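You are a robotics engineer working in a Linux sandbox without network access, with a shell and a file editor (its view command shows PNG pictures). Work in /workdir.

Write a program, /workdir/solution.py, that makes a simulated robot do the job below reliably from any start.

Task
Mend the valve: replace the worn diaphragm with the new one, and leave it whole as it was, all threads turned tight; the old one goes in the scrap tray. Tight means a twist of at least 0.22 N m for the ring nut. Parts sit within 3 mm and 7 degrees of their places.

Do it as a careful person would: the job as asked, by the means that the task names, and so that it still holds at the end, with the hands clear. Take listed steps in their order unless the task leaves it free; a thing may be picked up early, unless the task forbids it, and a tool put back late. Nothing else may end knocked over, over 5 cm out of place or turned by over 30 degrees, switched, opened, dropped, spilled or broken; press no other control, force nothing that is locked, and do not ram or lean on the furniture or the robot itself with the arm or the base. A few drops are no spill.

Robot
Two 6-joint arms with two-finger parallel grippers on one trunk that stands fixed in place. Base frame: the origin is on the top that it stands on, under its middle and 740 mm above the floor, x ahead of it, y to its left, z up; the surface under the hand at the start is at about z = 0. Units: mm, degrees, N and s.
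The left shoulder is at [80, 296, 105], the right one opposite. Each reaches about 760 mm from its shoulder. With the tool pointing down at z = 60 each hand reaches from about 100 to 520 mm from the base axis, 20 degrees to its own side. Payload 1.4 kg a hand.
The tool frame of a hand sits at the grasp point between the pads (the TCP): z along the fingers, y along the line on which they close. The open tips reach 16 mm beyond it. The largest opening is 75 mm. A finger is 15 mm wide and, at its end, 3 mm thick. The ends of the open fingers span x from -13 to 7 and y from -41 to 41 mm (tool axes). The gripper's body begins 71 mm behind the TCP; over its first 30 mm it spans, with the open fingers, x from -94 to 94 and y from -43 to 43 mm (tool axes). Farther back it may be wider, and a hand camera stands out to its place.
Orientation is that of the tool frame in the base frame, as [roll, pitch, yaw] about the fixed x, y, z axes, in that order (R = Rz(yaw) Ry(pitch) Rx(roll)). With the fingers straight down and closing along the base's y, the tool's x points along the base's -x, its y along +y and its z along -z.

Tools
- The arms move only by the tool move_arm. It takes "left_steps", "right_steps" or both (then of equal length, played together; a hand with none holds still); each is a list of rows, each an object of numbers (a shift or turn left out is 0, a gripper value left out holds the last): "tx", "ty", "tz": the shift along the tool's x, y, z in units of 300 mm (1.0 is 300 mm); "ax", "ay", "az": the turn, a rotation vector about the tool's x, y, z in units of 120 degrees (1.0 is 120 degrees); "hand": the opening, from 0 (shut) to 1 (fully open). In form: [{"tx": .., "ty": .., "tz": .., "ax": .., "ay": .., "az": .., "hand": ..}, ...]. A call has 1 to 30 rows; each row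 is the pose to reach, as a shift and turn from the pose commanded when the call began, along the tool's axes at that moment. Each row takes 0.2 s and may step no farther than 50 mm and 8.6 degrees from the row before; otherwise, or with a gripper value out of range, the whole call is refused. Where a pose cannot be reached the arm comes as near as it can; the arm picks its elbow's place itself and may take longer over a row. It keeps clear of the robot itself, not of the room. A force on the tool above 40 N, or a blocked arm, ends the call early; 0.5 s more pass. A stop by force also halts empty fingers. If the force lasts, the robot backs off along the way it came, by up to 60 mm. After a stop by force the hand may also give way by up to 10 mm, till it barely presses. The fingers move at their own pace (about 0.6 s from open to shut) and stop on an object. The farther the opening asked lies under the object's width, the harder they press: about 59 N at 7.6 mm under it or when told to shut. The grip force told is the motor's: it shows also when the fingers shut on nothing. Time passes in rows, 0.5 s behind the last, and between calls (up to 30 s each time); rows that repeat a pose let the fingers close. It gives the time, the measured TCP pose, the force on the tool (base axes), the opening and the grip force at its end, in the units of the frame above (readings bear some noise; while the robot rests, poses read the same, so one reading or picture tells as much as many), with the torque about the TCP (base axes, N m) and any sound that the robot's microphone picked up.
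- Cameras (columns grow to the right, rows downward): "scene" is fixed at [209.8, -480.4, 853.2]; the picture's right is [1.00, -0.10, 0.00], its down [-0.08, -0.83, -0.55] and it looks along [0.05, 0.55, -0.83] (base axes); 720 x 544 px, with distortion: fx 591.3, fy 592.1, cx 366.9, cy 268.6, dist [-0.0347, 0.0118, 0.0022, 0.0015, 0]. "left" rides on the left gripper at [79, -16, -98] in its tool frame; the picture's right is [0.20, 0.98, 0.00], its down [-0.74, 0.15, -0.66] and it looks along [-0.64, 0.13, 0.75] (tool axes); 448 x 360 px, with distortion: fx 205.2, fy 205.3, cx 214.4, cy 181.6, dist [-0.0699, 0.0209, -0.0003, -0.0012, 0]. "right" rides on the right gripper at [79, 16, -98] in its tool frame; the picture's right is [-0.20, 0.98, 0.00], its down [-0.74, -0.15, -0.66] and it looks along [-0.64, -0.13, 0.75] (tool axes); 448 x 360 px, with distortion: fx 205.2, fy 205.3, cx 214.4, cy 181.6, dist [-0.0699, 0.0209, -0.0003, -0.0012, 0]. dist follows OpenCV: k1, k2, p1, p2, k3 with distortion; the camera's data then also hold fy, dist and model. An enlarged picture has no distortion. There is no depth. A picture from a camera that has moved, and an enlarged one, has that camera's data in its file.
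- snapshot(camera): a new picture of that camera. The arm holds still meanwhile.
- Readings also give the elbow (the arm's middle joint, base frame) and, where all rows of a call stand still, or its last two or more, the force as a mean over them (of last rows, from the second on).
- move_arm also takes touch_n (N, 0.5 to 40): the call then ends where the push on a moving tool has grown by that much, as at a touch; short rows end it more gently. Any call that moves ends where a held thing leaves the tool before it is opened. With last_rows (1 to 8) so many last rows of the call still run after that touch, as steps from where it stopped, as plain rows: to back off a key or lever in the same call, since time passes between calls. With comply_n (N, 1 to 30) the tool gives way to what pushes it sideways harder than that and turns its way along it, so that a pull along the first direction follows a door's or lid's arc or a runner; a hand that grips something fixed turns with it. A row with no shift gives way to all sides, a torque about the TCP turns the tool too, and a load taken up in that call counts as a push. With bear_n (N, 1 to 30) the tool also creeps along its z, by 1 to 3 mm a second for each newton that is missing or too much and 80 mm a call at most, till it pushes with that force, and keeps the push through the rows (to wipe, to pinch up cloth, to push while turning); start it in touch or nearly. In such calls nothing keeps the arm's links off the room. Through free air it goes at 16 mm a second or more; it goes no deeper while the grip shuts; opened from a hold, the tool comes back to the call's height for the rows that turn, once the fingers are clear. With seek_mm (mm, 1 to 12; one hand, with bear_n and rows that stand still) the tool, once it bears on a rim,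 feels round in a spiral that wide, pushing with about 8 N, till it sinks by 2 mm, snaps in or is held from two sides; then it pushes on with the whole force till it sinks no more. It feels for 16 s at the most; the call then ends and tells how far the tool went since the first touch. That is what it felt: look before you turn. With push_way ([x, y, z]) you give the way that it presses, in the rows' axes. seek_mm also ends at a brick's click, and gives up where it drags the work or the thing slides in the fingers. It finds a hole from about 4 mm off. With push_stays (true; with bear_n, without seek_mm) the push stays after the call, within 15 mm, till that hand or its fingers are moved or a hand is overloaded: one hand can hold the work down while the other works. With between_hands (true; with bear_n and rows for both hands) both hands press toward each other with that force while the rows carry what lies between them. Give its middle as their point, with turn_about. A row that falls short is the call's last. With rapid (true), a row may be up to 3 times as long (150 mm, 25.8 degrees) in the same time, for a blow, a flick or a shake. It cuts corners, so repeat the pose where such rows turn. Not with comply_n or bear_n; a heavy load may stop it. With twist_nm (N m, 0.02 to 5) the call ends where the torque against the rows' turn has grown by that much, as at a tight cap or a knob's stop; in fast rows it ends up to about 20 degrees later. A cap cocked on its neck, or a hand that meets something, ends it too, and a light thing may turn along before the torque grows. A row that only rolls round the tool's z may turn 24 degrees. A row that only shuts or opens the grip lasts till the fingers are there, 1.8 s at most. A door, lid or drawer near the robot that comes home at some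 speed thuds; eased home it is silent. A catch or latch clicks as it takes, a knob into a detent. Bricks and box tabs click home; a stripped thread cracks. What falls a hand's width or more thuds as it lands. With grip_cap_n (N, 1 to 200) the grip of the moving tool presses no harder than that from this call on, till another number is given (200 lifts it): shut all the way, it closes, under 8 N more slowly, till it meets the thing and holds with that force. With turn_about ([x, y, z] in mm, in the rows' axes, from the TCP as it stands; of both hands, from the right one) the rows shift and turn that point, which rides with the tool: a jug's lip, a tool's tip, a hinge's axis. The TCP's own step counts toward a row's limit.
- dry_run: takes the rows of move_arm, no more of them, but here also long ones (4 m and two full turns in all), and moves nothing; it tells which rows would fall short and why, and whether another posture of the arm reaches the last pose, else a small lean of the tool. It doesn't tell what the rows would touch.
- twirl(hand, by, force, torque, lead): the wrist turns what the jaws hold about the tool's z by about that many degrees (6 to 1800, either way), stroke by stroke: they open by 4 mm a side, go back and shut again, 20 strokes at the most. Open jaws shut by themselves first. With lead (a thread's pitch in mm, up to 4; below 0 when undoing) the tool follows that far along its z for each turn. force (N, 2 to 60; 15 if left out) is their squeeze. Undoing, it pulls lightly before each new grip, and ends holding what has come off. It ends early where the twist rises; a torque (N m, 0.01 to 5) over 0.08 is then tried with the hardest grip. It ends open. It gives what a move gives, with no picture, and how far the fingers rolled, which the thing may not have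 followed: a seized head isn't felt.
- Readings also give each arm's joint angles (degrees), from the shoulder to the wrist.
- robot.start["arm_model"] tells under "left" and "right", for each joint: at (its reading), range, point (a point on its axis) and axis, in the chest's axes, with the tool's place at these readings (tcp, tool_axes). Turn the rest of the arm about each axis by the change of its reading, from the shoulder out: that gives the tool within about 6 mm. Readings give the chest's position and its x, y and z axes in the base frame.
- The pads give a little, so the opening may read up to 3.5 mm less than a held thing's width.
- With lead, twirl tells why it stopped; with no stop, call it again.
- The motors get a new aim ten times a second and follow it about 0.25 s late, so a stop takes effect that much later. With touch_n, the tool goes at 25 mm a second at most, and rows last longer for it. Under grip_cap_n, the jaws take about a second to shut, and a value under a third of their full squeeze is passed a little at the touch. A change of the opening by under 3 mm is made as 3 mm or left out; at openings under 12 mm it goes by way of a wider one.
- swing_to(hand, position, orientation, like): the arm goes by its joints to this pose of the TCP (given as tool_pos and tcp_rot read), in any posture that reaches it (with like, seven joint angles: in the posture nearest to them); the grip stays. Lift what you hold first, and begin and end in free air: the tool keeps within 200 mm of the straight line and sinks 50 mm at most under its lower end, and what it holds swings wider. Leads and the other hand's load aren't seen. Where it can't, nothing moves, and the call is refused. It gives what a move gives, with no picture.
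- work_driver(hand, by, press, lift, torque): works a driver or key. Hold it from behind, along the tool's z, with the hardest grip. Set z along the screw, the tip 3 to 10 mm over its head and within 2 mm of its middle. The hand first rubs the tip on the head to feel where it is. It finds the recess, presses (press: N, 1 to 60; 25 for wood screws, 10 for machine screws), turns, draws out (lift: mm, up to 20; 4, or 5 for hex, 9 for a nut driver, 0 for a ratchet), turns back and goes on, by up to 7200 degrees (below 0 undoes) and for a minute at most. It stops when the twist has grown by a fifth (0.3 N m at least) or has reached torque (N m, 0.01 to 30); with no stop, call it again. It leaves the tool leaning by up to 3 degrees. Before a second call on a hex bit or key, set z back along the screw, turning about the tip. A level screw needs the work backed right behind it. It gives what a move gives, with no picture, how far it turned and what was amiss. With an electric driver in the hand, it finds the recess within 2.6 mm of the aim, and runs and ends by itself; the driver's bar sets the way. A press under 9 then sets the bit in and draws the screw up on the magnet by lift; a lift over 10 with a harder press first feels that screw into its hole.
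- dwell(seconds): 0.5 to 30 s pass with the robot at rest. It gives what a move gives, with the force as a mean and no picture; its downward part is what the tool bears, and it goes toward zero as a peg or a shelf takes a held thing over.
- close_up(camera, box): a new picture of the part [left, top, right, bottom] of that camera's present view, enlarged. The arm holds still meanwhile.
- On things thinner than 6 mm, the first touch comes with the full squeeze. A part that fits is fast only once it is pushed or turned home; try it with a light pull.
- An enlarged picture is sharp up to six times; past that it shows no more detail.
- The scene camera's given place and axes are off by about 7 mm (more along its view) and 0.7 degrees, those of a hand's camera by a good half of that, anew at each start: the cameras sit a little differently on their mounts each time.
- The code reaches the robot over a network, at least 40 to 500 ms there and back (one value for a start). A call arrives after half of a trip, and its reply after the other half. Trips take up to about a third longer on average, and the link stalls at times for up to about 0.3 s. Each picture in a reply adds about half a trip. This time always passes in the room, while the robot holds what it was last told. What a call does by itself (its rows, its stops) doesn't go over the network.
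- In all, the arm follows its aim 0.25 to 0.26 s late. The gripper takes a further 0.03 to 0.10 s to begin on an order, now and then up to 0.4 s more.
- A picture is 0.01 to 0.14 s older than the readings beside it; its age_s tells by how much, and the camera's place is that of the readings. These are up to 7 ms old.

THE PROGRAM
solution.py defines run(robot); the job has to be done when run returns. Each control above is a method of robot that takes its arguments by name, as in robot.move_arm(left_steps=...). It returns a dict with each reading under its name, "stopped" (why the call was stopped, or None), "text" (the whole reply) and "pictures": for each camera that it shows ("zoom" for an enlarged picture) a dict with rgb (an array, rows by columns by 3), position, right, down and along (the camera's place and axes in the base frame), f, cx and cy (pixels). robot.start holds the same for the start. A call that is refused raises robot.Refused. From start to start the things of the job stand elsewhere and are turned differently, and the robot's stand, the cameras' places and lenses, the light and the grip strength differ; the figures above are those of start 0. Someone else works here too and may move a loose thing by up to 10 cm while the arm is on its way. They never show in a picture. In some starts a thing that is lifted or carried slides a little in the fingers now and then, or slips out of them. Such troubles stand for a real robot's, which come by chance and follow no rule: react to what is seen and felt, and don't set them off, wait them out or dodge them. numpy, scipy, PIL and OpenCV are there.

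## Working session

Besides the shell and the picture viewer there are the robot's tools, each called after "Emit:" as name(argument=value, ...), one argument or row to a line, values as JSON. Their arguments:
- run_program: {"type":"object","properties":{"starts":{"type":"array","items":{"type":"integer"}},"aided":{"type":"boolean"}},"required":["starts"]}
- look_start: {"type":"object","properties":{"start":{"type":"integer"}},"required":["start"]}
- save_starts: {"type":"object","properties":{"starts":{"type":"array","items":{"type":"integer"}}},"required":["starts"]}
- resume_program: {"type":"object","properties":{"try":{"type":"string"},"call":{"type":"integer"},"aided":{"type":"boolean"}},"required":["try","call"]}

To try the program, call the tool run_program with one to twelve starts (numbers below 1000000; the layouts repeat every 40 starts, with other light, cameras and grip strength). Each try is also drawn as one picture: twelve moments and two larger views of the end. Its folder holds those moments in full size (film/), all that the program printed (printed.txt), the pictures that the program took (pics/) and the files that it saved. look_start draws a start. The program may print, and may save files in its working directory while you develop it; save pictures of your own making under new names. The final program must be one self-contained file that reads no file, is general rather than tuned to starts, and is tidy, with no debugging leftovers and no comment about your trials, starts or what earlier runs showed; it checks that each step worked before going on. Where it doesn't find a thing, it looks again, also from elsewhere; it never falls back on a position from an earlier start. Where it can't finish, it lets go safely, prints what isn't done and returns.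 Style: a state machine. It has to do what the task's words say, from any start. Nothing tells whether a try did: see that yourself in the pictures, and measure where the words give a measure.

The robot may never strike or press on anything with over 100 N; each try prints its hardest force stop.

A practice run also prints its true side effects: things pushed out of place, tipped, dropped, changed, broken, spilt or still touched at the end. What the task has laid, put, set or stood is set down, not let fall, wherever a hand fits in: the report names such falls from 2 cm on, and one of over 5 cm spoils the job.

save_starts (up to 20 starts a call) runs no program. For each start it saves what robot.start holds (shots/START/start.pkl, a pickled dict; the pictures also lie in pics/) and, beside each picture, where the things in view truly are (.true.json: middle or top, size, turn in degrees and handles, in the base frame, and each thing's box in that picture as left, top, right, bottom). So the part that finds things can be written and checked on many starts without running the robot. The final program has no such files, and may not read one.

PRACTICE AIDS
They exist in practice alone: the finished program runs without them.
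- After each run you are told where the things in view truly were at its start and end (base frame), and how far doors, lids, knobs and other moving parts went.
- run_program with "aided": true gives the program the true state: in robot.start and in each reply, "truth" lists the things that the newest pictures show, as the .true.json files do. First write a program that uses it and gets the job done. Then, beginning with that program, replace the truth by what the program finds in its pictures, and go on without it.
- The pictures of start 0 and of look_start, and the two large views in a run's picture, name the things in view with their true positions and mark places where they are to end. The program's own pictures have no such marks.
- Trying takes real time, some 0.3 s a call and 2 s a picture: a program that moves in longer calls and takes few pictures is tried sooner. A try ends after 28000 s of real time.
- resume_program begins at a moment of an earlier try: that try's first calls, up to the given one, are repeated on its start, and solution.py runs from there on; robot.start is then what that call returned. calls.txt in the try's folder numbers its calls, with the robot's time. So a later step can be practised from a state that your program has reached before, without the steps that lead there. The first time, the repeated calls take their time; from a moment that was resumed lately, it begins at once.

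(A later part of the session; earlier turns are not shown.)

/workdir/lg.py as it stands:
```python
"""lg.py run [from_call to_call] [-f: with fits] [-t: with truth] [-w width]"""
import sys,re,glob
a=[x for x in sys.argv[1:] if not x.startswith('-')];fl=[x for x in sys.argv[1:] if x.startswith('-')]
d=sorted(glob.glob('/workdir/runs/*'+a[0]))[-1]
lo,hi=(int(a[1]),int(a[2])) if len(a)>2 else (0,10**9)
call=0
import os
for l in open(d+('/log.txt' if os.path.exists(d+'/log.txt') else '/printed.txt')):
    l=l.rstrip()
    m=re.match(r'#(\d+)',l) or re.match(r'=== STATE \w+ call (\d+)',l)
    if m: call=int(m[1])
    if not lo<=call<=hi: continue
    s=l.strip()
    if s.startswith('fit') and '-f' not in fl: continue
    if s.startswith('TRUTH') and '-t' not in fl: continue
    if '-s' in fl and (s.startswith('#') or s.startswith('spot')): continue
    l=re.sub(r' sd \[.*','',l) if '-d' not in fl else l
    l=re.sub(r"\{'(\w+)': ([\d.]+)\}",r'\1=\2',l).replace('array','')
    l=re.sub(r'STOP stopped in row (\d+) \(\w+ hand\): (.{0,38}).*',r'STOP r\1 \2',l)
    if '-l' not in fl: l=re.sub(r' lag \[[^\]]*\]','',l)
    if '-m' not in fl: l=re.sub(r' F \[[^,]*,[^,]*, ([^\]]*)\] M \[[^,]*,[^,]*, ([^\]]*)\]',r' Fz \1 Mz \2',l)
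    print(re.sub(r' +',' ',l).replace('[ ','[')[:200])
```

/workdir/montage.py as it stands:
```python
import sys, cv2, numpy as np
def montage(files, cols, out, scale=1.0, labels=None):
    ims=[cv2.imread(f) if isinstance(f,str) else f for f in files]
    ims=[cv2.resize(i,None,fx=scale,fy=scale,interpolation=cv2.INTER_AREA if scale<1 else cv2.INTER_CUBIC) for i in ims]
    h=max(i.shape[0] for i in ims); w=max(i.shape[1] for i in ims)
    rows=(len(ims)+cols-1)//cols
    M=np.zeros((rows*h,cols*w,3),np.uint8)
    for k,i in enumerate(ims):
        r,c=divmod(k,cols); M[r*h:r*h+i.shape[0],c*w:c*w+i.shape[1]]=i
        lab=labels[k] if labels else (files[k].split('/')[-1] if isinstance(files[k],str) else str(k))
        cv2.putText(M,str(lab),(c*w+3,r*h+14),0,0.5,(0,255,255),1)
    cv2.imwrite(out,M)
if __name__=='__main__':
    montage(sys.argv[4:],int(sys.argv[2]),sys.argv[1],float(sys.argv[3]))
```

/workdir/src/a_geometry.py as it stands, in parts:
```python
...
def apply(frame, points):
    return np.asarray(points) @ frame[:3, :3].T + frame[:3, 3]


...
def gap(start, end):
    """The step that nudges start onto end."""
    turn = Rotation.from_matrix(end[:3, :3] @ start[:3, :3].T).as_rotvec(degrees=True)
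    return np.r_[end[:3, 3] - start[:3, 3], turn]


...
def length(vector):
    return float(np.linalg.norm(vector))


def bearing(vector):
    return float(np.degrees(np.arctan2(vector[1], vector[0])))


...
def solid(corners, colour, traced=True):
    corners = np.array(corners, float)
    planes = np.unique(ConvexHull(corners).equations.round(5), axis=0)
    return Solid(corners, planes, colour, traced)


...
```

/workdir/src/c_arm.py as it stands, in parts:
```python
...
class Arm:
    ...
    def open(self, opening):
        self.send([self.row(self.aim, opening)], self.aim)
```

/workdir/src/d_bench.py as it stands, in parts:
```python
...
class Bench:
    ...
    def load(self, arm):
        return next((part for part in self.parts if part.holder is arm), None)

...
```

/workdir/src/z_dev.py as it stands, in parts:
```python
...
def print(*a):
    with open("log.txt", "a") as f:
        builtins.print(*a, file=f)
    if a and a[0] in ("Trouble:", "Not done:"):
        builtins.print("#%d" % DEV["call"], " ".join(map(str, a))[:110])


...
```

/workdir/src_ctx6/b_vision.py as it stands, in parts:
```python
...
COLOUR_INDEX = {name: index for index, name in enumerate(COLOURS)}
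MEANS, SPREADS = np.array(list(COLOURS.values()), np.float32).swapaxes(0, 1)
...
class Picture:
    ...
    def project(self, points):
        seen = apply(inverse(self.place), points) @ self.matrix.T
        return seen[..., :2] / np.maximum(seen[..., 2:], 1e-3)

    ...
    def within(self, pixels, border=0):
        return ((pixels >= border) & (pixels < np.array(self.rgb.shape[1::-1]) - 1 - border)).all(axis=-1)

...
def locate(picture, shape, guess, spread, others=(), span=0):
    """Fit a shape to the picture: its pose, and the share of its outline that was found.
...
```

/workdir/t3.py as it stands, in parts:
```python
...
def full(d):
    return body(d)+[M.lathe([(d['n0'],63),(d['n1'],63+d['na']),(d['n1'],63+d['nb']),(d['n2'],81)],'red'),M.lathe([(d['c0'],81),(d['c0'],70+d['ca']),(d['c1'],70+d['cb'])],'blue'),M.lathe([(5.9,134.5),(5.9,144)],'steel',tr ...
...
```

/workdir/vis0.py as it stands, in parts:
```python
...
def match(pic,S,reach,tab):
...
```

```bash
cd /workdir; python3 lg.py 027_start174 202 240 -t -f | cut -c1-160 | head -60; echo; python3 lg.py 027_start166 248 275 -t -f | cut -c1-160 | head -50
```

```text
#203 [327] l go<cross<travel n12 : at [270.2 64.6 112.5] Fz -1.0 Mz 0.0 w 5.6 g 0.1 STOP the held thing left the tool
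Trouble: the left arm was stopped: the held thing left the tool
#205 [329] l open<free_hands<recover n1 : at [270.5 64.8 112.6] Fz -1.2 Mz 0.03 w 19.5 g 0.0
#206 [331] l shift<free_hands<recover n5 : at [270.6 66.4 173.5] Fz -2.9 Mz -0.02 w 19.5 g 0.0
=== STATE FIT_DIAPHRAGM call 206 real 666 error [('left', ([0.3, -0.1, -5.2, 0.4, 4.6, -0. ])), ('right', ([-0. , -0. , 2.5, 1.9, -2.6, 0. ]))]
 note stock worn diaphragm 0.0
 fit 75 spot n 173 inl 0.13 x [12.22 1.79 1.08 0.15 -0.12 0. ]
 spot scene new diaphragm [53. -204. -0.] -> (([64.8, -202.6, 1.1]), 0.2, 0) score 0.18
 fit 76 spot n 202 inl 0.12 x [0.85 -14.47 0.44 0.83 -0.13 -0. ]
 spot scene new diaphragm [42. 244. -0.] -> (([42.4, 230. , 0.4]), 0.8, 0) score 0.19
 fit 77 spot n 214 inl 0.10 x [-5.34 6.92 -0.61 -0.04 -0.11 -0. ]
 spot scene new diaphragm [50. 385. -0.] -> (([44.3, 392.1, -0.6]), 0.1, 0) score 0.19
#212 [336] l go<cross<travel n8 : at [158.5 133.2 194.3] Fz 1.8 Mz 0.08 w 19.5 g 0.1
 fit 78 spot n 181 inl 0.13 x [-12.63 -6.12 1.18 0.1 0.1 -0. ]
 spot left new diaphragm [44. -226. -0.] -> (([31.1, -232.4, 1.2]), 0.1, 0) score 0.20
 fit 79 spot n 60 inl 0.33 x [3.51 5.99 0.09 -0.38 0.03 0. ]
 spot left new diaphragm [323. 239. -0.] -> (([326.7, 245.1, 0.1]), 0.4, 0) score 0.33
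 fit 80 spot n 58 inl 0.24 x [0.68 -7.98 0.78 -0.11 0.16 0. ]
 spot left new diaphragm [314. -75. -0.] -> (([314.5, -82.8, 0.8]), 0.2, 0) score 0.30
#217 [341] l go<cross<travel n9 : at [247.1 283.8 190.9] Fz -0.2 Mz -0.05 w 19.5 g 0.1
 fit 81 spot n 74 inl 0.34 x [17.82 -5.01 0.84 0.3 0.1 0. ]
 spot left new diaphragm [320. 251. -0.] -> (([337.9, 246. , 0.8]), 0.3, 0) score 0.37
 fit 82 spot n 118 inl 0.19 x [-8.13 -4.66 -0.77 0.43 0.24 0. ]
 spot left new diaphragm [482. 371. -0.] -> (([474. , 366.7, -0.8]), 0.5, 0) score 0.23
 fit 83 spot n 146 inl 0.65 x [-1.9 -9.74 -2.51 0.73 0.43 -0. ]
 spot left new diaphragm [241. 71. -0.] -> (([239.5, 61. , -2.5]), 0.8, 0) score 0.77
 note stock piston 0.62
 note stock air cylinder 0.07
#222 [346] l go<cross<travel n13 : at [236.1 69.1 103.3] Fz -1.3 Mz -0.07 w 30.4 g 0.0
#223 [347] l go<cross<travel n2 : at [239.6 61.6 68.5] Fz 1.8 Mz -0.07 w 30.4 g 0.1
 fit 84 measure n 115 inl 0.43 x [-6.12 -18.17 3.34 -0.58 -0.29 0. ]
 spot left new diaphragm [379. 69. 0.] -> (([379.3, 69. , 0. ]), 0.0, 0) score 0.00
 fit 85 spot n 160 inl 0.45 x [-7.06 6.7 1.27 -0.06 0.08 0. ]
 spot left new diaphragm [240. 36. 0.] -> (([233.3, 42.9, 1.3]), 0.1, 0) score 0.49
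 fit 86 spot n 138 inl 0.44 x [14.28 -3.05 1.56 -0.13 0.08 0. ]
 spot left new diaphragm [219. 46. 0.] -> (([233.1, 43.2, 1.6]), 0.2, 0) score 0.47
 fit 87 spot n 176 inl 0.12 x [-9.69 -0.35 -0.57 -0.03 0.01 0. ]
 spot scene new diaphragm [52. -204. -0.] -> (([42.1, -204.5, -0.6]), 0.0, 0) score 0.16
 fit 88 spot n 214 inl 0.11 x [-4.36 7.42 -0.55 -0.02 0.03 0. ]
 spot scene new diaphragm [49. 384. -0.] -> (([44.4, 391.9, -0.5]), 0.0, 0) score 0.21
 fit 89 spot n 201 inl 0.12 x [-5.39 -14.72 0.29 0.1 -0.05 0. ]
 spot scene new diaphragm [48. 245. -0.] -> (([42.6, 230. , 0.3]), 0.1, 0) score 0.19
#233 [353] l go<cross<travel n2 : at [239.7 62.5 94. ] Fz -2.8 Mz -0.01 w 30.4 g 0.1
#234 [356] l go<cross<travel n9 : at [156.1 134.6 190. ] Fz -2.7 Mz 0.02 w 30.4 g 0.0
 fit 90 spot n 175 inl 0.14 x [-4.11 -8.43 1.12 0.04 0.04 0. ]
 spot left new diaphragm [40. -222. -0.] -> (([35.4, -230.1, 1.1]), 0.1, 0) score 0.22
 fit 91 spot n 99 inl 0.15 x [-4.89 -12.1 0.79 0.05 -0.05 -0. ]
 spot left new diaphragm [316. -77. -0.] -> (([310.9, -89.2, 0.8]), 0.1, 0) score 0.24
 fit 92 spot n 57 inl 0.39 x [7. 6.41 0.56 -0.03 -0.1 -0. ]
 spot left new diaphragm [321. 240. -0.] -> (([327.6, 246.6, 0.6]), 0.1, 0) score 0.39
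#239 [361] l go<cross<travel n9 : at [247.6 282.9 191.2] Fz 0.0 Mz -0.02 w 30.4 g 0.1
 fit 93 spot n 55 inl 0.36 x [10.17 -6.36 0.63 0.08 0.05 0. ]
 spot left new diaphragm [462. 371. -0.] -> (([472.3, 365. , 0.6]), 0.1, 0) score 0.38
 fit 94 spot n 42 inl 0.02 x [0.92 0.85 0.04 0. -0. -0. ]
 spot left new diaphragm [319. 250. -0.] -> (([319.5, 250.8, 0. ]), 0.0, 0) score 0.21
 fit 95 spot n 143 inl 0.69 x [-2.46 -9.07 -1.72 0.51 0.44 -0. ]
 spot left new diaphragm [241. 69. -0.] -> (([238.9, 60.3, -1.7]), 0.7, 0) score 0.80

#248 [332] r grip<pick<fetch n1 grip_cap_n=25: at [161.2 -159.1 90. ] Fz 2.8 Mz -0.06 w 12.9 g 17.2
 TRUTH new diaphragm ([160.0, -150.0, 89.0], 0) -53.0
#249 [334] r shift<glide<draw_out n5 touch_n=20: at [161.2 -159.1 104.1] Fz -4.9 Mz 0.03 w 12.9 g 22.3
 fit 97 check_hold n 123 inl 0.87 x [0.07 0.01 -0.9 0.17 -0.13 -0. ]
 note hold [0.2 0.9] [0.1 0.05 -0.9 0.17 -0.13 -0. ]
 TRUTH new diaphragm ([160.0, -150.0, 111.0], 0) -53.0
#251 [335] r go<cross<travel n2 : at [161.2 -159.4 126.3] Fz -2.6 Mz -0.03 w 12.9 g 21.8
 TRUTH new diaphragm ([161.0, -150.0, 112.0], 0) -53.0
#252 [336] r go<cross<travel n2 : at [162. -158.7 126.9] Fz -2.0 Mz 0.02 w 12.9 g 21.8
 TRUTH new diaphragm ([162.0, -148.0, 97.0], 0) -53.0
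#253 [337] r go<cross<travel n1 : at [162.8 -157. 112.2] Fz 2.3 Mz 0.0 w 12.9 g 21.8
 fit 98 measure n 320 inl 0.73 x [-0.21 0.12 -0.2 -0.09 0.05 0.07]
 fit 99 check_hold n 123 inl 0.86 x [0.1 -0.01 -0.05 -0. 0.07 -0. ]
 note hold [0.95 0.94] [-0. 0. 0. -0. -0. -0.]
 TRUTH new diaphragm ([160.0, -150.0, 87.0], 1) -53.0
#256 [339] r settle<line_up<fit n3 : at [161.4 -159. 102.1] Fz 1.5 Mz -0.02 w 12.9 g 21.6
 fit 100 measure n 303 inl 0.74 x [-0.14 -0.07 0.14 0.04 -0.02 -0.03]
 fit 101 check_hold n 123 inl 0.89 x [0.08 -0.01 -0.09 0.05 -0.07 -0. ]
 note hold [0.89 0.89] [-0. 0. 0. -0. 0. -0.]
 TRUTH new diaphragm ([160.0, -150.0, 75.0], 0) -53.0
#259 [341] r shift<glide<fit n4 touch_n=12: at [161.1 -159.1 90.3] Fz 3.1 Mz 0.02 w 12.9 g 21.5
#260 [344] r bear<fit<<lambda> n10 {'bear_n': 4, 'push_way': [0.24791066281567173, -0.007295315394479966, 0.9687554292160584]}: at [161. -159.1 89.8] Fz 8.1 Mz 
 fit 102 measure n 331 inl 0.78 x [-0.41 -0. -0.31 0.44 -0.19 0.05]
 note seated miss [-0.22 0.37 -0.38 -0.07 -0.07 -0.11]
#262 [345] r open<let_go<fit n1 : at [161.3 -159.1 85.9] Fz 3.6 Mz -0.06 w 22.9 g 0.0
#263 [347] r shift<let_go<fit n6 : at [161.8 -160.1 125.8] Fz -3.3 Mz -0.01 w 22.9 g 0.1
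 fit 103 measure n 369 inl 0.70 x [0.51 -0.66 0.25 -0.46 0.41 -0.05]
 fit 104 measure n 99 inl 0.92 x [-0.48 -0.39 0.25 0.15 -0.19 -0. ]
 note released [0.03 -0.56 0.25 0.24 0.01 -0. ]
Done: new diaphragm fitted
=== STATE FIT_PISTON call 265 real 805 error [('right', ([-1.4, -1. , -0.2, -0.8, -1.4, -0.2])), ('left', ([-0. , -0. , 3.4, 1.8, -2.9, 0. ]))]
 note stock worn diaphragm 0.0
 note stock new diaphragm 0.3
 note stock piston 0.54
 note stock air cylinder 0.14
#267 [350] r go<cross<travel n6 : at [140.4 -73.2 102.2] Fz -0.9 Mz 0.0 w 49.9 g 0.2
 fit 105 measure n 133 inl 0.44 x [4.61 -6.82 -5.06 -0.19 -0.51 0. ]
 fit 106 spot n 165 inl 0.42 x [3. 4.97 2.3 0.05 0.15 0. ]
 spot right piston [145. -79. 0.] -> (([147.7, -73.9, 2.3]), 0.2, 0) score 0.55
 fit 107 spot n 266 inl 0.70 x [0.69 1.24 2.7 -0.23 -0.1 -0. ]
 spot scene piston [144. -72. -0.] -> (([144.3, -70.7, 2.7]), 0.3, 0) score 0.70
#273 [353] r go<cross<travel n4 : at [144.3 -74.7 97.1] Fz -1.4 Mz -0.12 w 49.9 g 0.2
 fit 108 measure n 135 inl 0.44 x [3.81 -4.46 0.51 0.08 -0.12 0. ]
 fit 109 spot n 172 inl 0.50 x [-0.05 -2.37 3.4 0.36 -0.29 0. ]
 spot right piston [148. -73. 0.] -> (([148.1, -75.1, 3.4]), 0.5, 0) score 0.57
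```

```bash
cd /workdir; cat > spotstat.py <<'E'
import re,glob,sys,numpy as np
D={}
names={'piston':'valve piston','valve':'air cylinder'}
for r in sorted(sum((glob.glob('/workdir/runs/'+a+'*') for a in sys.argv[1:]),[])):
    pos={}
    for l in open(r+'/log.txt'):
        m=re.match(r'\s+TRUTH (.*?) \(\[(.*?)\], (\d+)\)',l)
        if m: pos[m[1]]=(np.array(eval(m[2])),int(m[3]))
        m=re.match(r'\s+spot (\w+) (.*?) \[.*-> \(array\(\[(.*?)\]\).*score ([\d.]+)',l)
        if m:
            t=pos.get(names.get(m[2],m[2]));p=np.array(eval(m[3]));s=float(m[4])
            ok=t is not None and np.linalg.norm(t[0][:2]-p[:2])<45 and t[1]<10
            D.setdefault((m[1]=='scene',m[2],ok),[]).append(s)
for k in sorted(D):
    v=np.sort(D[k]);print('scene' if k[0] else 'hand ',k[1],'TRUE' if k[2] else 'false',len(v),v[:8] if k[2] else v[-6:],'med',np.median(v))
E
python3 spotstat.py 023 025 026 027
```

```text
Traceback (most recent call last):
  File "/workdir/spotstat.py", line 6, in <module>
    for l in open(r+'/log.txt'):
             ~~~~^^^^^^^^^^^^^^
FileNotFoundError: [Errno 2] No such file or directory: '/workdir/runs/023_start100/log.txt'
```

```bash
cd /workdir; sed -i "s|    for l in open(r+'/log.txt'):|    for l in open(r+'/log.txt' if __import__('os').path.exists(r+'/log.txt') else r+'/printed.txt'):|" spotstat.py; python3 spotstat.py 023 025 026 027; ls runs/027_start174/pics | grep -v json | sed -n '75,100p' | tr '\n' ' '; grep -n "close_up\|snapshot" runs/027_start174/calls.txt | sed -n '80,84p' | cut -c1-150
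```

```text
hand  air cylinder false 114 [0.47 0.48 0.49 0.52 0.53 0.53] med 0.17
hand  new diaphragm false 258 [0.38 0.39 0.39 0.39 0.39 0.4 ] med 0.2
hand  new diaphragm TRUE 128 [0.47 0.47 0.48 0.48 0.49 0.49 0.49 0.49] med 0.795
hand  piston false 7 [0.18 0.21 0.21 0.21 0.23 0.48] med 0.21
hand  piston TRUE 44 [0.46 0.54 0.55 0.55 0.55 0.56 0.56 0.56] med 0.585
hand  scrap tray false 3 [0.67 0.69 0.71] med 0.69
hand  scrap tray TRUE 46 [0.74 0.83 0.86 0.9  0.91 0.92 0.92 0.92] med 0.98
hand  valve false 18 [0.21 0.22 0.28 0.3  0.31 0.33] med 0.15000000000000002
hand  valve TRUE 97 [0.79 0.8  0.81 0.82 0.83 0.83 0.84 0.84] med 0.91
hand  worn diaphragm false 24 [0.25 0.25 0.27 0.27 0.29 0.37] med 0.18
hand  worn diaphragm TRUE 3 [0.69 0.86 0.97] med 0.86
scene air cylinder false 64 [0.29 0.3  0.31 0.31 0.31 0.55] med 0.16
scene air cylinder TRUE 4 [0.69 0.89 0.91 0.93] med 0.9
scene new diaphragm false 97 [0.22 0.22 0.22 0.22 0.22 0.23] med 0.19
scene new diaphragm TRUE 4 [0.19 0.19 0.99 0.99] med 0.59
scene piston false 12 [0.28 0.28 0.29 0.29 0.29 0.3 ] med 0.275
scene piston TRUE 3 [0.7  0.75 0.76] med 0.75
scene valve false 5 [0.16 0.16 0.17 0.18 0.18] med 0.17
scene valve TRUE 44 [0.31 0.44 0.58 0.64 0.66 0.66 0.73 0.77] med 0.915
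scene worn diaphragm false 20 [0.19 0.2  0.26 0.27 0.28 0.29] med 0.16999999999999998
scene worn diaphragm TRUE 2 [0.   0.82] med 0.41
254_zoom.png 255_zoom.png 258_zoom.png 259_left.png 260_zoom.png 261_zoom.png 263_zoom.png 264_scene.png 265_zoom.png 266_zoom.png 267_zoom.png 270_left.png 271_zoom.png 272_zoom.png 273_zoom.png 275_left.png 276_zoom.png 277_zoom.png 278_zoom.png 281_zoom.png 284_zoom.png 285_left.png 286_zoom.png 287_zoom.png 288_zoom.png 289_scene.png 230:230 350.7 s close_up
231:231 351.3 s close_up
232:232 351.9 s close_up
235:235 356.3 s snapshot
236:236 356.8 s close_up
```

```bash
cd /workdir; A=runs/027_start174/pics; B=runs/027_start166/pics; ls $A | grep -v json | awk -F_ '$1>=220 && $1<=232' | tr '\n' ' '; ls $B | grep -v json | awk -F_ '$1>=266 && $1<=276' | tr '\n' ' '; python3 montage.py view/m.png 3 0.8 $(ls $A/22[4-7]_*.png | head -3) $(ls $B/26[89]_*.png $B/270_*.png | head -3)
```

```text
224_zoom.png 225_scene.png 227_zoom.png 229_zoom.png 266_scene.png 267_zoom.png 268_zoom.png 269_zoom.png 271_zoom.png 272_zoom.png 275_zoom.png ls: cannot access 'runs/027_start166/pics/270_*.png': No such file or directory
```

View /workdir/view/m.png

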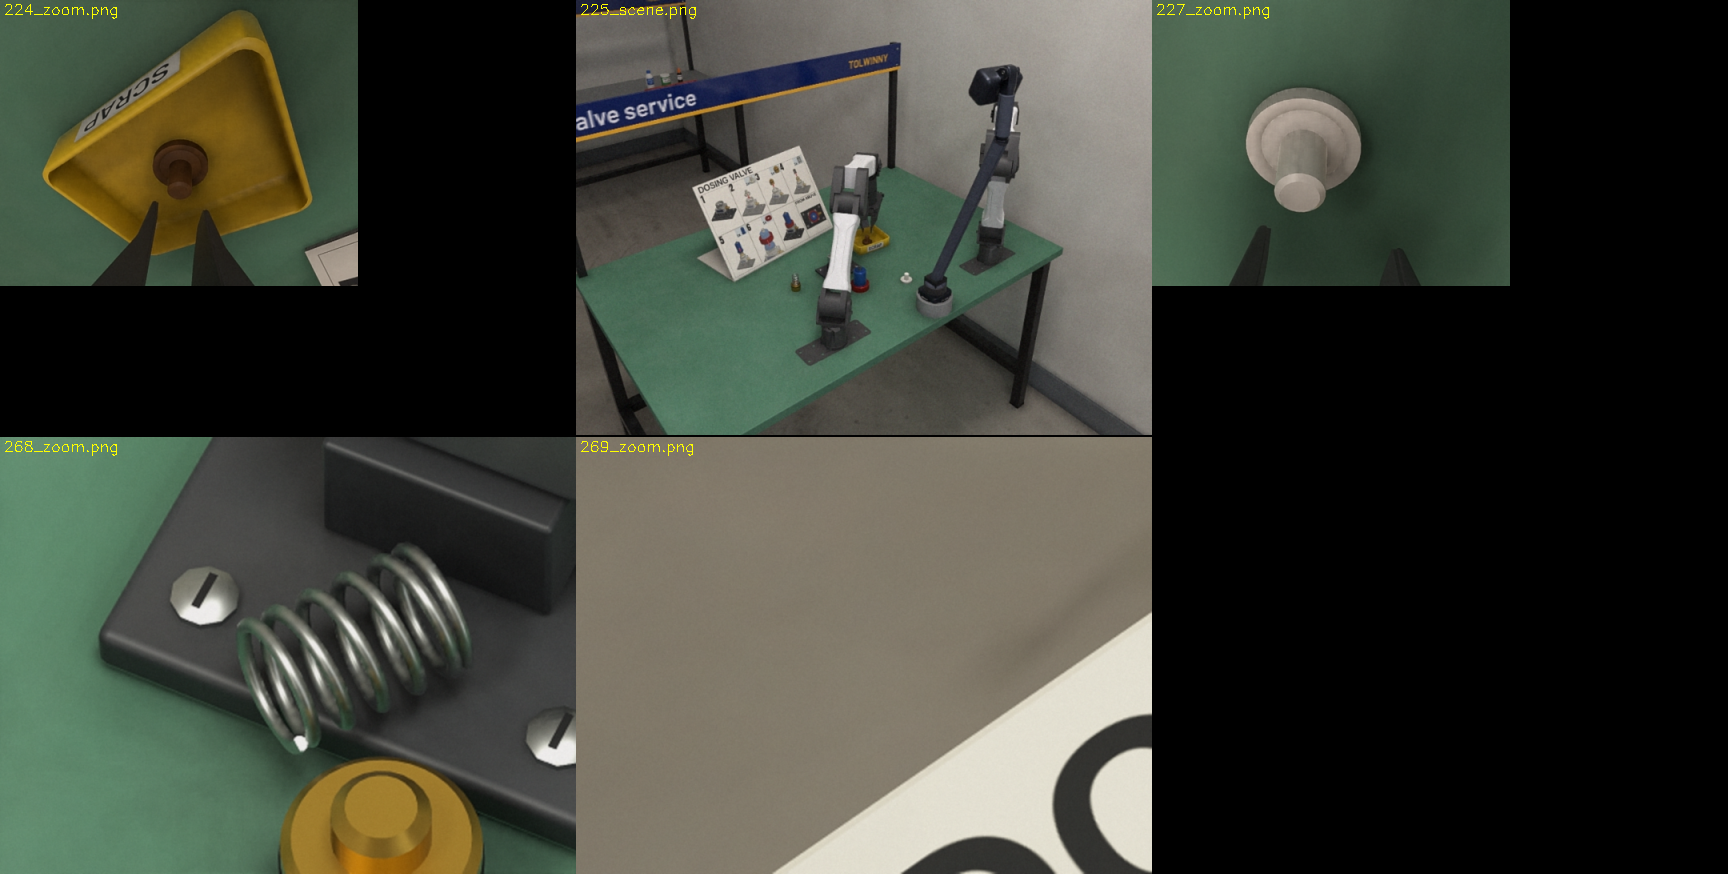

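```bash
cd /workdir; A=runs/027_start174; B=runs/027_start166; sed -n '222,229p' $A/calls.txt; ls $A/pics | grep -v json | wc -l; ls $A/pics | grep -v json | awk -F_ '$1>=228 && $1<=300' | tr '\n' ' '; awk '$2>349 && $2<353' $B/calls.txt; head -c 600 $A/pics/227_zoom.json
```

```text
222 346.3 s move_arm
223 347.4 s move_arm
224 347.7 s close_up
225 348.3 s snapshot
226 348.7 s close_up
227 349.1 s close_up
228 349.7 s close_up
229 350.2 s snapshot
599
229_zoom.png 233_zoom.png 238_scene.png 241_scene.png 242_scene.png 243_zoom.png 244_zoom.png 245_zoom.png 247_left.png 248_zoom.png 249_zoom.png 250_zoom.png 252_left.png 253_zoom.png 254_zoom.png 255_zoom.png 258_zoom.png 259_left.png 260_zoom.png 261_zoom.png 263_zoom.png 264_scene.png 265_zoom.png 266_zoom.png 267_zoom.png 270_left.png 271_zoom.png 272_zoom.png 273_zoom.png 275_left.png 276_zoom.png 277_zoom.png 278_zoom.png 281_zoom.png 284_zoom.png 285_left.png 286_zoom.png 287_zoom.png 288_zoom.png 289_scene.png 290_zoom.png 291_zoom.png 292_zoom.png 295_left.png 296_zoom.png 297_zoom.png 298_zoom.png 300_left.png 267 350.0 s move_arm
268 350.1 s close_up
269 350.5 s snapshot
270 350.7 s close_up
271 351.1 s snapshot
272 351.3 s close_up
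{"position": [92.9, 60.8, 137.9], "right": [0.9135, 0.4003, -0.0714], "down": [0.2607, -0.4417, 0.8584], "along": [0.3122, -0.8029, -0.5078], "f": 662.6, "cx": 206.5, "cy": 382.9, "age_s": 0.126}
```

```bash
cd /workdir; cat > pics.py <<'E'
import sys,glob,json
d=sorted(glob.glob('/workdir/runs/*'+sys.argv[1]))[-1];lo,hi=int(sys.argv[2]),int(sys.argv[3])
for f in sorted(glob.glob(d+'/pics/*.json')):
    n=f.split('/')[-1]
    if 'true' in n: continue
    if lo<=int(n.split('_')[0])<=hi:
        j=json.load(open(f));print(n[:-5],[round(x) for x in j['position']],end='; ')
E
python3 pics.py 027_start174 255 268; echo; python3 pics.py 027_start166 230 268
```

```text
255_zoom [139, 280, 262]; 258_zoom [162, 139, 138]; 259_left [162, 139, 138]; 260_zoom [162, 139, 138]; 261_zoom [162, 139, 138]; 263_zoom [162, 139, 138]; 264_scene [-857, 940, 1002]; 265_zoom [-857, 940, 1002]; 266_zoom [-857, 940, 1002]; 267_zoom [-857, 940, 1002]; 
230_zoom [90, -233, 186]; 233_scene [-87, 427, 907]; 236_scene [-87, 427, 907]; 237_scene [-87, 427, 907]; 238_zoom [-87, 427, 907]; 239_zoom [-87, 427, 907]; 240_zoom [-87, 427, 907]; 242_right [90, -214, 263]; 243_zoom [90, -214, 263]; 244_zoom [90, -214, 263]; 245_zoom [90, -214, 263]; 247_right [148, -274, 265]; 249_right [130, -356, 267]; 250_zoom [130, -356, 267]; 251_zoom [130, -356, 267]; 252_zoom [130, -356, 267]; 255_left [94, 216, 269]; 256_zoom [94, 216, 269]; 257_zoom [94, 216, 269]; 259_left [153, 277, 270]; 260_zoom [153, 277, 270]; 261_zoom [153, 277, 270]; 262_zoom [153, 277, 270]; 264_left [129, 360, 269]; 265_zoom [129, 360, 269]; 266_scene [-87, 427, 907]; 267_zoom [-87, 427, 907]; 268_zoom [-87, 427, 907]; 
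```

```bash
cd /workdir; python3 pics.py 027_start166 300 335; A=runs/027_start174/pics; B=runs/027_start166/pics; python3 montage.py view/m.png 3 0.9 $A/258_zoom.png $A/259_left.png $A/255_zoom.png
```

```text
300_zoom [94, -160, 180]; 301_right [94, -160, 180]; 302_zoom [94, -160, 180]; 303_scene [-87, 427, 907]; 304_zoom [-87, 427, 907]; 306_zoom [129, -156, 192]; 307_right [129, -156, 192]; 308_zoom [129, -156, 192]; 310_zoom [132, -157, 192]; 311_right [132, -157, 192]; 312_zoom [132, -157, 192]; 314_zoom [133, -157, 192]; 315_right [133, -157, 192]; 316_zoom [133, -157, 192]; 318_zoom [133, -157, 192]; 319_right [133, -157, 192]; 320_zoom [133, -157, 192]; 322_zoom [133, -157, 192]; 323_right [133, -157, 192]; 324_zoom [133, -157, 192]; 326_zoom [133, -157, 192]; 327_right [133, -157, 192]; 328_zoom [133, -157, 192]; 330_zoom [133, -157, 192]; 331_right [133, -157, 192]; 332_zoom [133, -157, 192]; 333_scene [-87, 427, 907]; 
```

View /workdir/view/m.png

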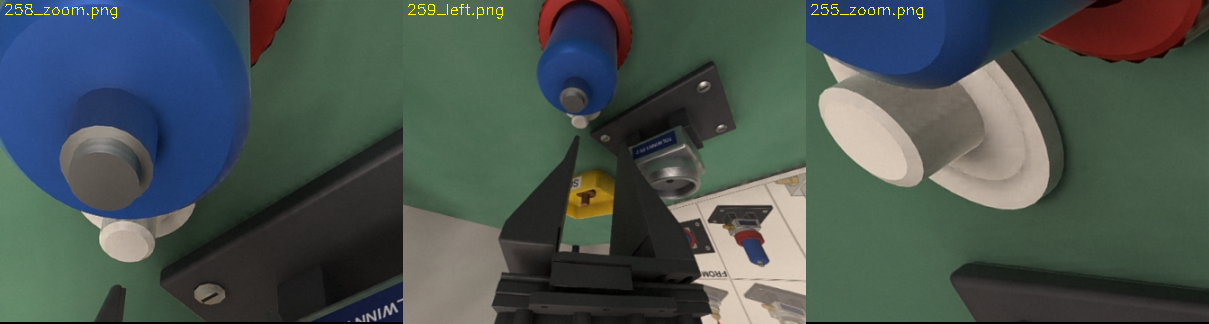

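```bash
cd /workdir; B=runs/027_start166/pics; python3 montage.py view/m.png 3 0.9 $B/300_zoom.png $B/306_zoom.png $B/308_zoom.png; python3 lg.py 027_start166 273 283 -f | cut -c1-150
```

```text
#273 [353] r go<cross<travel n4 : at [144.3 -74.7 97.1] Fz -1.4 Mz -0.12 w 49.9 g 0.2
 fit 108 measure n 135 inl 0.44 x [3.81 -4.46 0.51 0.08 -0.12 0. ]
 fit 109 spot n 172 inl 0.50 x [-0.05 -2.37 3.4 0.36 -0.29 0. ]
 spot right piston [148. -73. 0.] -> (([148.1, -75.1, 3.4]), 0.5, 0) score 0.57
#277 [355] r go<cross<travel n2 : at [148.3 -75.8 97. ] Fz 1.4 Mz -0.06 w 49.9 g 0.0
 fit 110 measure n 129 inl 0.46 x [1.35 -0.43 -0.03 0.08 -0.13 0. ]
 fit 111 spot n 171 inl 0.49 x [-1.08 -3.64 3.3 0.28 -0.3 0. ]
 spot right piston [150. -72. 0.] -> (([149.5, -75.5, 3.3]), 0.4, 0) score 0.58
#281 [357] r go<cross<travel n2 : at [149.3 -76.1 96.7] Fz 1.6 Mz -0.01 w 49.9 g 0.1
 fit 112 measure n 129 inl 0.46 x [-0.17 0.15 -0.26 0.07 -0.07 0. ]
 fit 113 spot n 170 inl 0.52 x [-1.09 -3.07 3.04 0.36 -0.34 0. ]
 spot right piston [150. -72. 0.] -> (([149.3, -75.2, 3. ]), 0.5, 0) score 0.59
```

View /workdir/view/m.png

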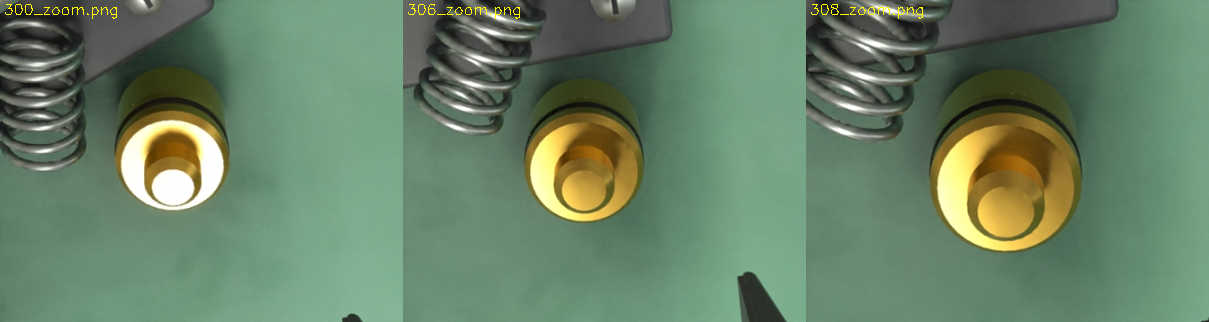

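```bash
cd /workdir; cat > flank.py <<'E'
from bias import *
rows=[]
for r in sorted(glob.glob('runs/02[35]_*')):
    out=[]
    for f in sorted(glob.glob(r+'/fit*.pkl')):
        d=pickle.load(open(f,'rb'))
        if len(d['shape'])==3 and d['shape'][0][1]=='brass':
            P,d,o=load(f);S=[solid(*s) for s in d['shape']]
            g,sc=locate(P,S,d['guess'],d['spread'],o,d['span'])
            a=np.radians(bearing(P.place[:2,3]-g[:2,3])-bearing(g[:3,0])+np.linspace(-70,70,15))
            pts=apply(g,np.c_[14*np.cos(a),14*np.sin(a),np.full(15,3.)]);px=P.project(pts).round().astype(int)
            px=px[P.within(px)]
            t=P.traits[px[:,1],px[:,0]];rows.append(np.r_[np.median(t,0),g[2,3]]);out.append('%.2f'%sc)
    print(r[-3:],' '.join(out),np.median(np.array(rows[-len(out):])[:,:3],0) if out else '')
rows=np.array(rows);low=rows[:,3]<50
for m in (low,~low): print(m.sum(),np.percentile(rows[m,:3],[2,16,50,84,98],axis=0).T)
E
timeout 550 python3 flank.py
```

```text
100 0.74 0.76 0.77 0.78 0.77 0.70 0.67 0.76 0.76 0.78 0.76 0.80 0.79 0.83 [-0.04 -1.05 -0.63]
101  
102 0.85 0.82 0.64 0.66 0.73 0.78 0.80 0.79 0.88 [-0.06 -1.04 -0.82]
103 0.73 0.75 0.76 0.76 0.77 0.85 0.74 0.85 0.45 0.40 0.88 0.94 0.91 0.91 [ 0.02 -1.07 -0.62]
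104 0.81 0.80 0.87 [-0.   -1.08 -0.53]
105 0.85 0.84 0.79 0.74 0.80 0.82 0.86 0.84 0.92 [ 0.02 -1.04 -0.51]
106 0.84 0.83 0.73 0.67 0.80 0.80 0.78 0.77 0.85 [-0.03 -1.13 -0.62]
107 0.83 0.81 0.74 0.64 0.80 0.79 0.77 0.79 0.88 [-0.04 -1.06 -0.66]
108 0.81 0.81 0.70 0.61 0.84 0.80 0.76 0.76 0.76 0.76 0.85 [ 0.01 -1.13 -0.56]
109 0.79 0.73 0.81 0.71 0.71 0.81 0.77 0.78 0.12 0.79 0.88 [-0.02 -1.05 -0.69]
110 0.83 0.82 0.74 0.70 0.82 0.83 0.83 0.83 0.83 0.86 [-0.02 -1.1  -0.78]
111  
120 0.83 0.81 0.79 0.80 0.87 0.85 0.86 0.87 0.87 0.92 [-0.   -1.07 -0.54]
121 0.83 0.85 0.72 0.69 0.67 0.84 0.85 0.83 0.88 [-0.06 -1.14 -0.8 ]
122  
123 0.75 0.80 0.62 0.62 0.67 0.76 0.73 0.73 0.73 0.73 0.73 0.73 0.87 [-0.02 -1.18 -0.74]
125 0.83 0.85 0.79 0.74 0.82 0.80 0.81 0.81 0.90 [-0.03 -1.11 -0.57]
126 0.79 0.81 0.77 0.72 0.84 0.81 0.79 0.81 0.87 [-0.03 -1.03 -0.55]
127 0.85 0.76 0.75 0.75 0.83 0.78 0.91 0.74 0.74 0.73 0.79 0.82 0.82 0.91 [ 0.05 -1.09 -0.48]
129 0.76 0.76 0.76 0.76 0.72 0.59 0.77 0.77 0.77 0.78 0.87 [-0.02 -1.2  -0.73]
131 0.73 0.73 0.74 0.78 0.73 0.67 0.84 0.79 0.67 0.76 0.79 0.62 0.67 0.70 0.78 0.78 0.85 [ 0.   -1.08 -0.65]
133  
134 0.80 0.83 0.76 0.76 0.74 0.81 0.81 0.80 0.90 [-0.01 -1.08 -0.74]
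135  
108 [[-0.09 -0.07 -0.04 -0.01  0.06]
 [-1.23 -1.17 -1.08 -0.9  -0.82]
 [-0.96 -0.85 -0.74 -0.6  -0.38]]
92 [[-0.05 -0.02  0.01  0.16  0.21]
 [-1.22 -1.13 -1.08 -0.77 -0.69]
 [-0.82 -0.68 -0.52 -0.35 -0.14]]
```

```bash
cd /workdir; cat > flank2.py <<'E'
from bias import *
from montage import montage
fs=[]
for r,k in (('025_start129',5),('025_start123',3),('023_start108',3),('025_start123',2),('025_start129',4),('025_start123',6)):
    c=[f for f in sorted(glob.glob('runs/'+r+'/fit*.pkl')) if (lambda d:len(d['shape'])==3 and d['shape'][0][1]=='brass')(pickle.load(open(f,'rb')))]
    fs.append(glob.glob(c[k][:-4]+'_*.jpg')[0])
print(' '.join(fs))
E
python3 montage.py view/m.png 3 1.0 $(python3 flank2.py)
```

```text
(no output)
```

View /workdir/view/m.png

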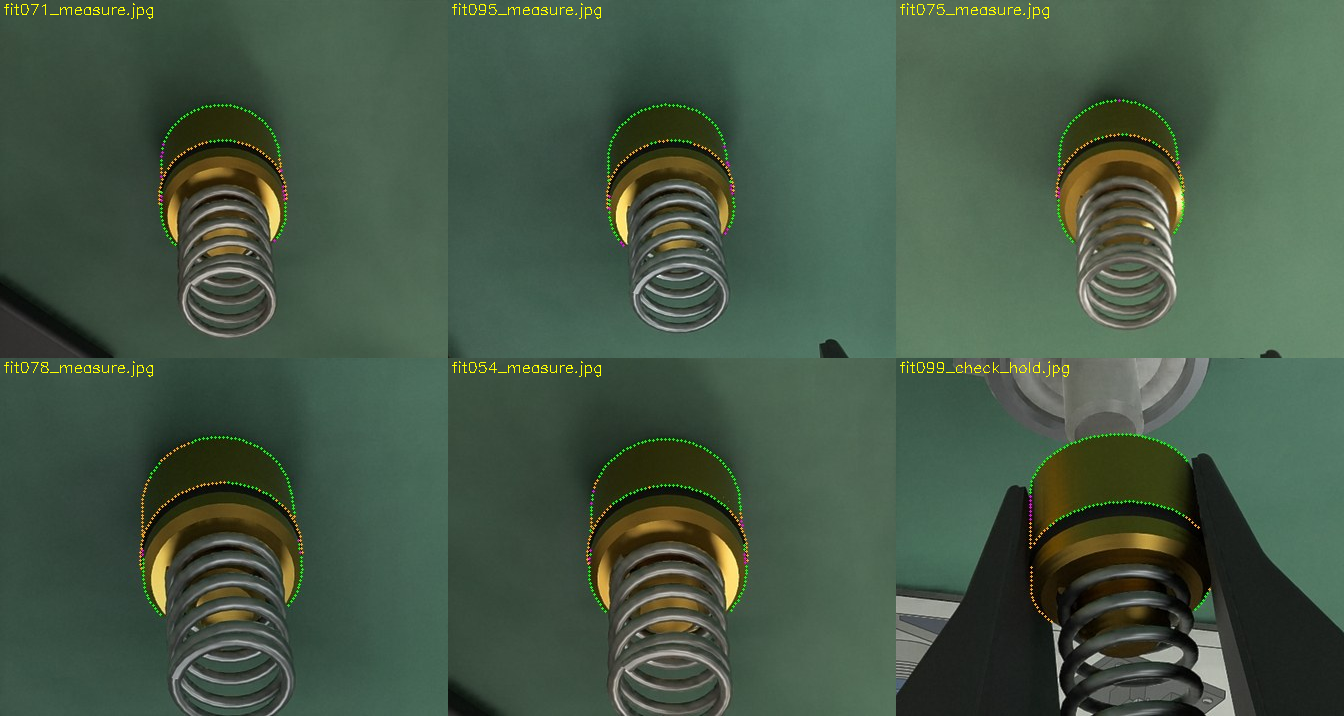

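```bash
cd /workdir; cat > flank3.py <<'E'
from bias import *
import bias
cs=[]
for r in sorted(glob.glob('runs/02[35]_*'))[::2]:
    c=[f for f in sorted(glob.glob(r+'/fit*.pkl')) if (lambda d:len(d['shape'])==3 and d['shape'][0][1]=='brass')(pickle.load(open(f,'rb')))]
    cs+=[load(f) for f in c[:6]]
rows=[];G=[]
for P,d,o in cs:
    S=[solid(*s) for s in d['shape']];g,sc=locate(P,S,d['guess'],d['spread'],o,d['span']);G.append((g,sc))
    a=np.radians(bearing(P.place[:2,3]-g[:2,3])-bearing(g[:3,0])+np.linspace(-60,60,15))
    px=P.project(apply(g,np.c_[14.4*np.cos(a),14.4*np.sin(a),np.full(15,15.7)])).round().astype(int);px=px[P.within(px)]
    rows+=list(P.traits[px[:,1],px[:,0]])
print(np.percentile(rows,[2,16,50,84,98],axis=0).T)
print('now',np.percentile([s for _,s in G],[0,5,16,50,84]))
m=np.median(rows,0)
bias.COLOUR_INDEX['black']=8
for name,sp,fl in (('a',(0.12,0.2,0.5),None),('b',(0.2,0.3,0.6),None),('c',(0.2,0.3,0.6),((0.05,-1.05,-0.5),(0.17,0.35,0.65)))):
    bias.MEANS=np.vstack([bias.MEANS[:8],m]).astype(np.float32);bias.SPREADS=np.vstack([bias.SPREADS[:8],sp]).astype(np.float32)
    if fl: bias.MEANS[7],bias.SPREADS[7]=fl
    out=[]
    for (P,d,o),(g0,_) in zip(cs,G):
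        S=[solid(*s) for s in d['shape']];S[1]=S[1]._replace(colour='black')
        g,sc=locate(P,S,d['guess'],d['spread'],o,d['span']);out.append((sc,length(gap(g,g0)[:3])))
    print(name,np.percentile(out,[0,5,16,50,84,100],axis=0).T)
E
timeout 550 python3 flank3.py
```

```text
[[-0.14 -0.07 -0.02  0.02  0.08]
 [-0.43 -0.29 -0.14 -0.09 -0.05]
 [-3.34 -1.73 -1.47 -1.19 -0.81]]
now [0.61 0.67 0.73 0.79 0.83]
a [[0.73 0.73 0.78 0.81 0.92 0.98]
 [0.   0.   0.01 0.03 0.08 0.14]]
b [[0.73 0.74 0.78 0.81 0.92 0.96]
 [0.   0.   0.   0.02 0.11 0.16]]
c [[0.74 0.74 0.79 0.83 0.95 0.97]
 [0.   0.   0.01 0.03 0.1  0.16]]
```

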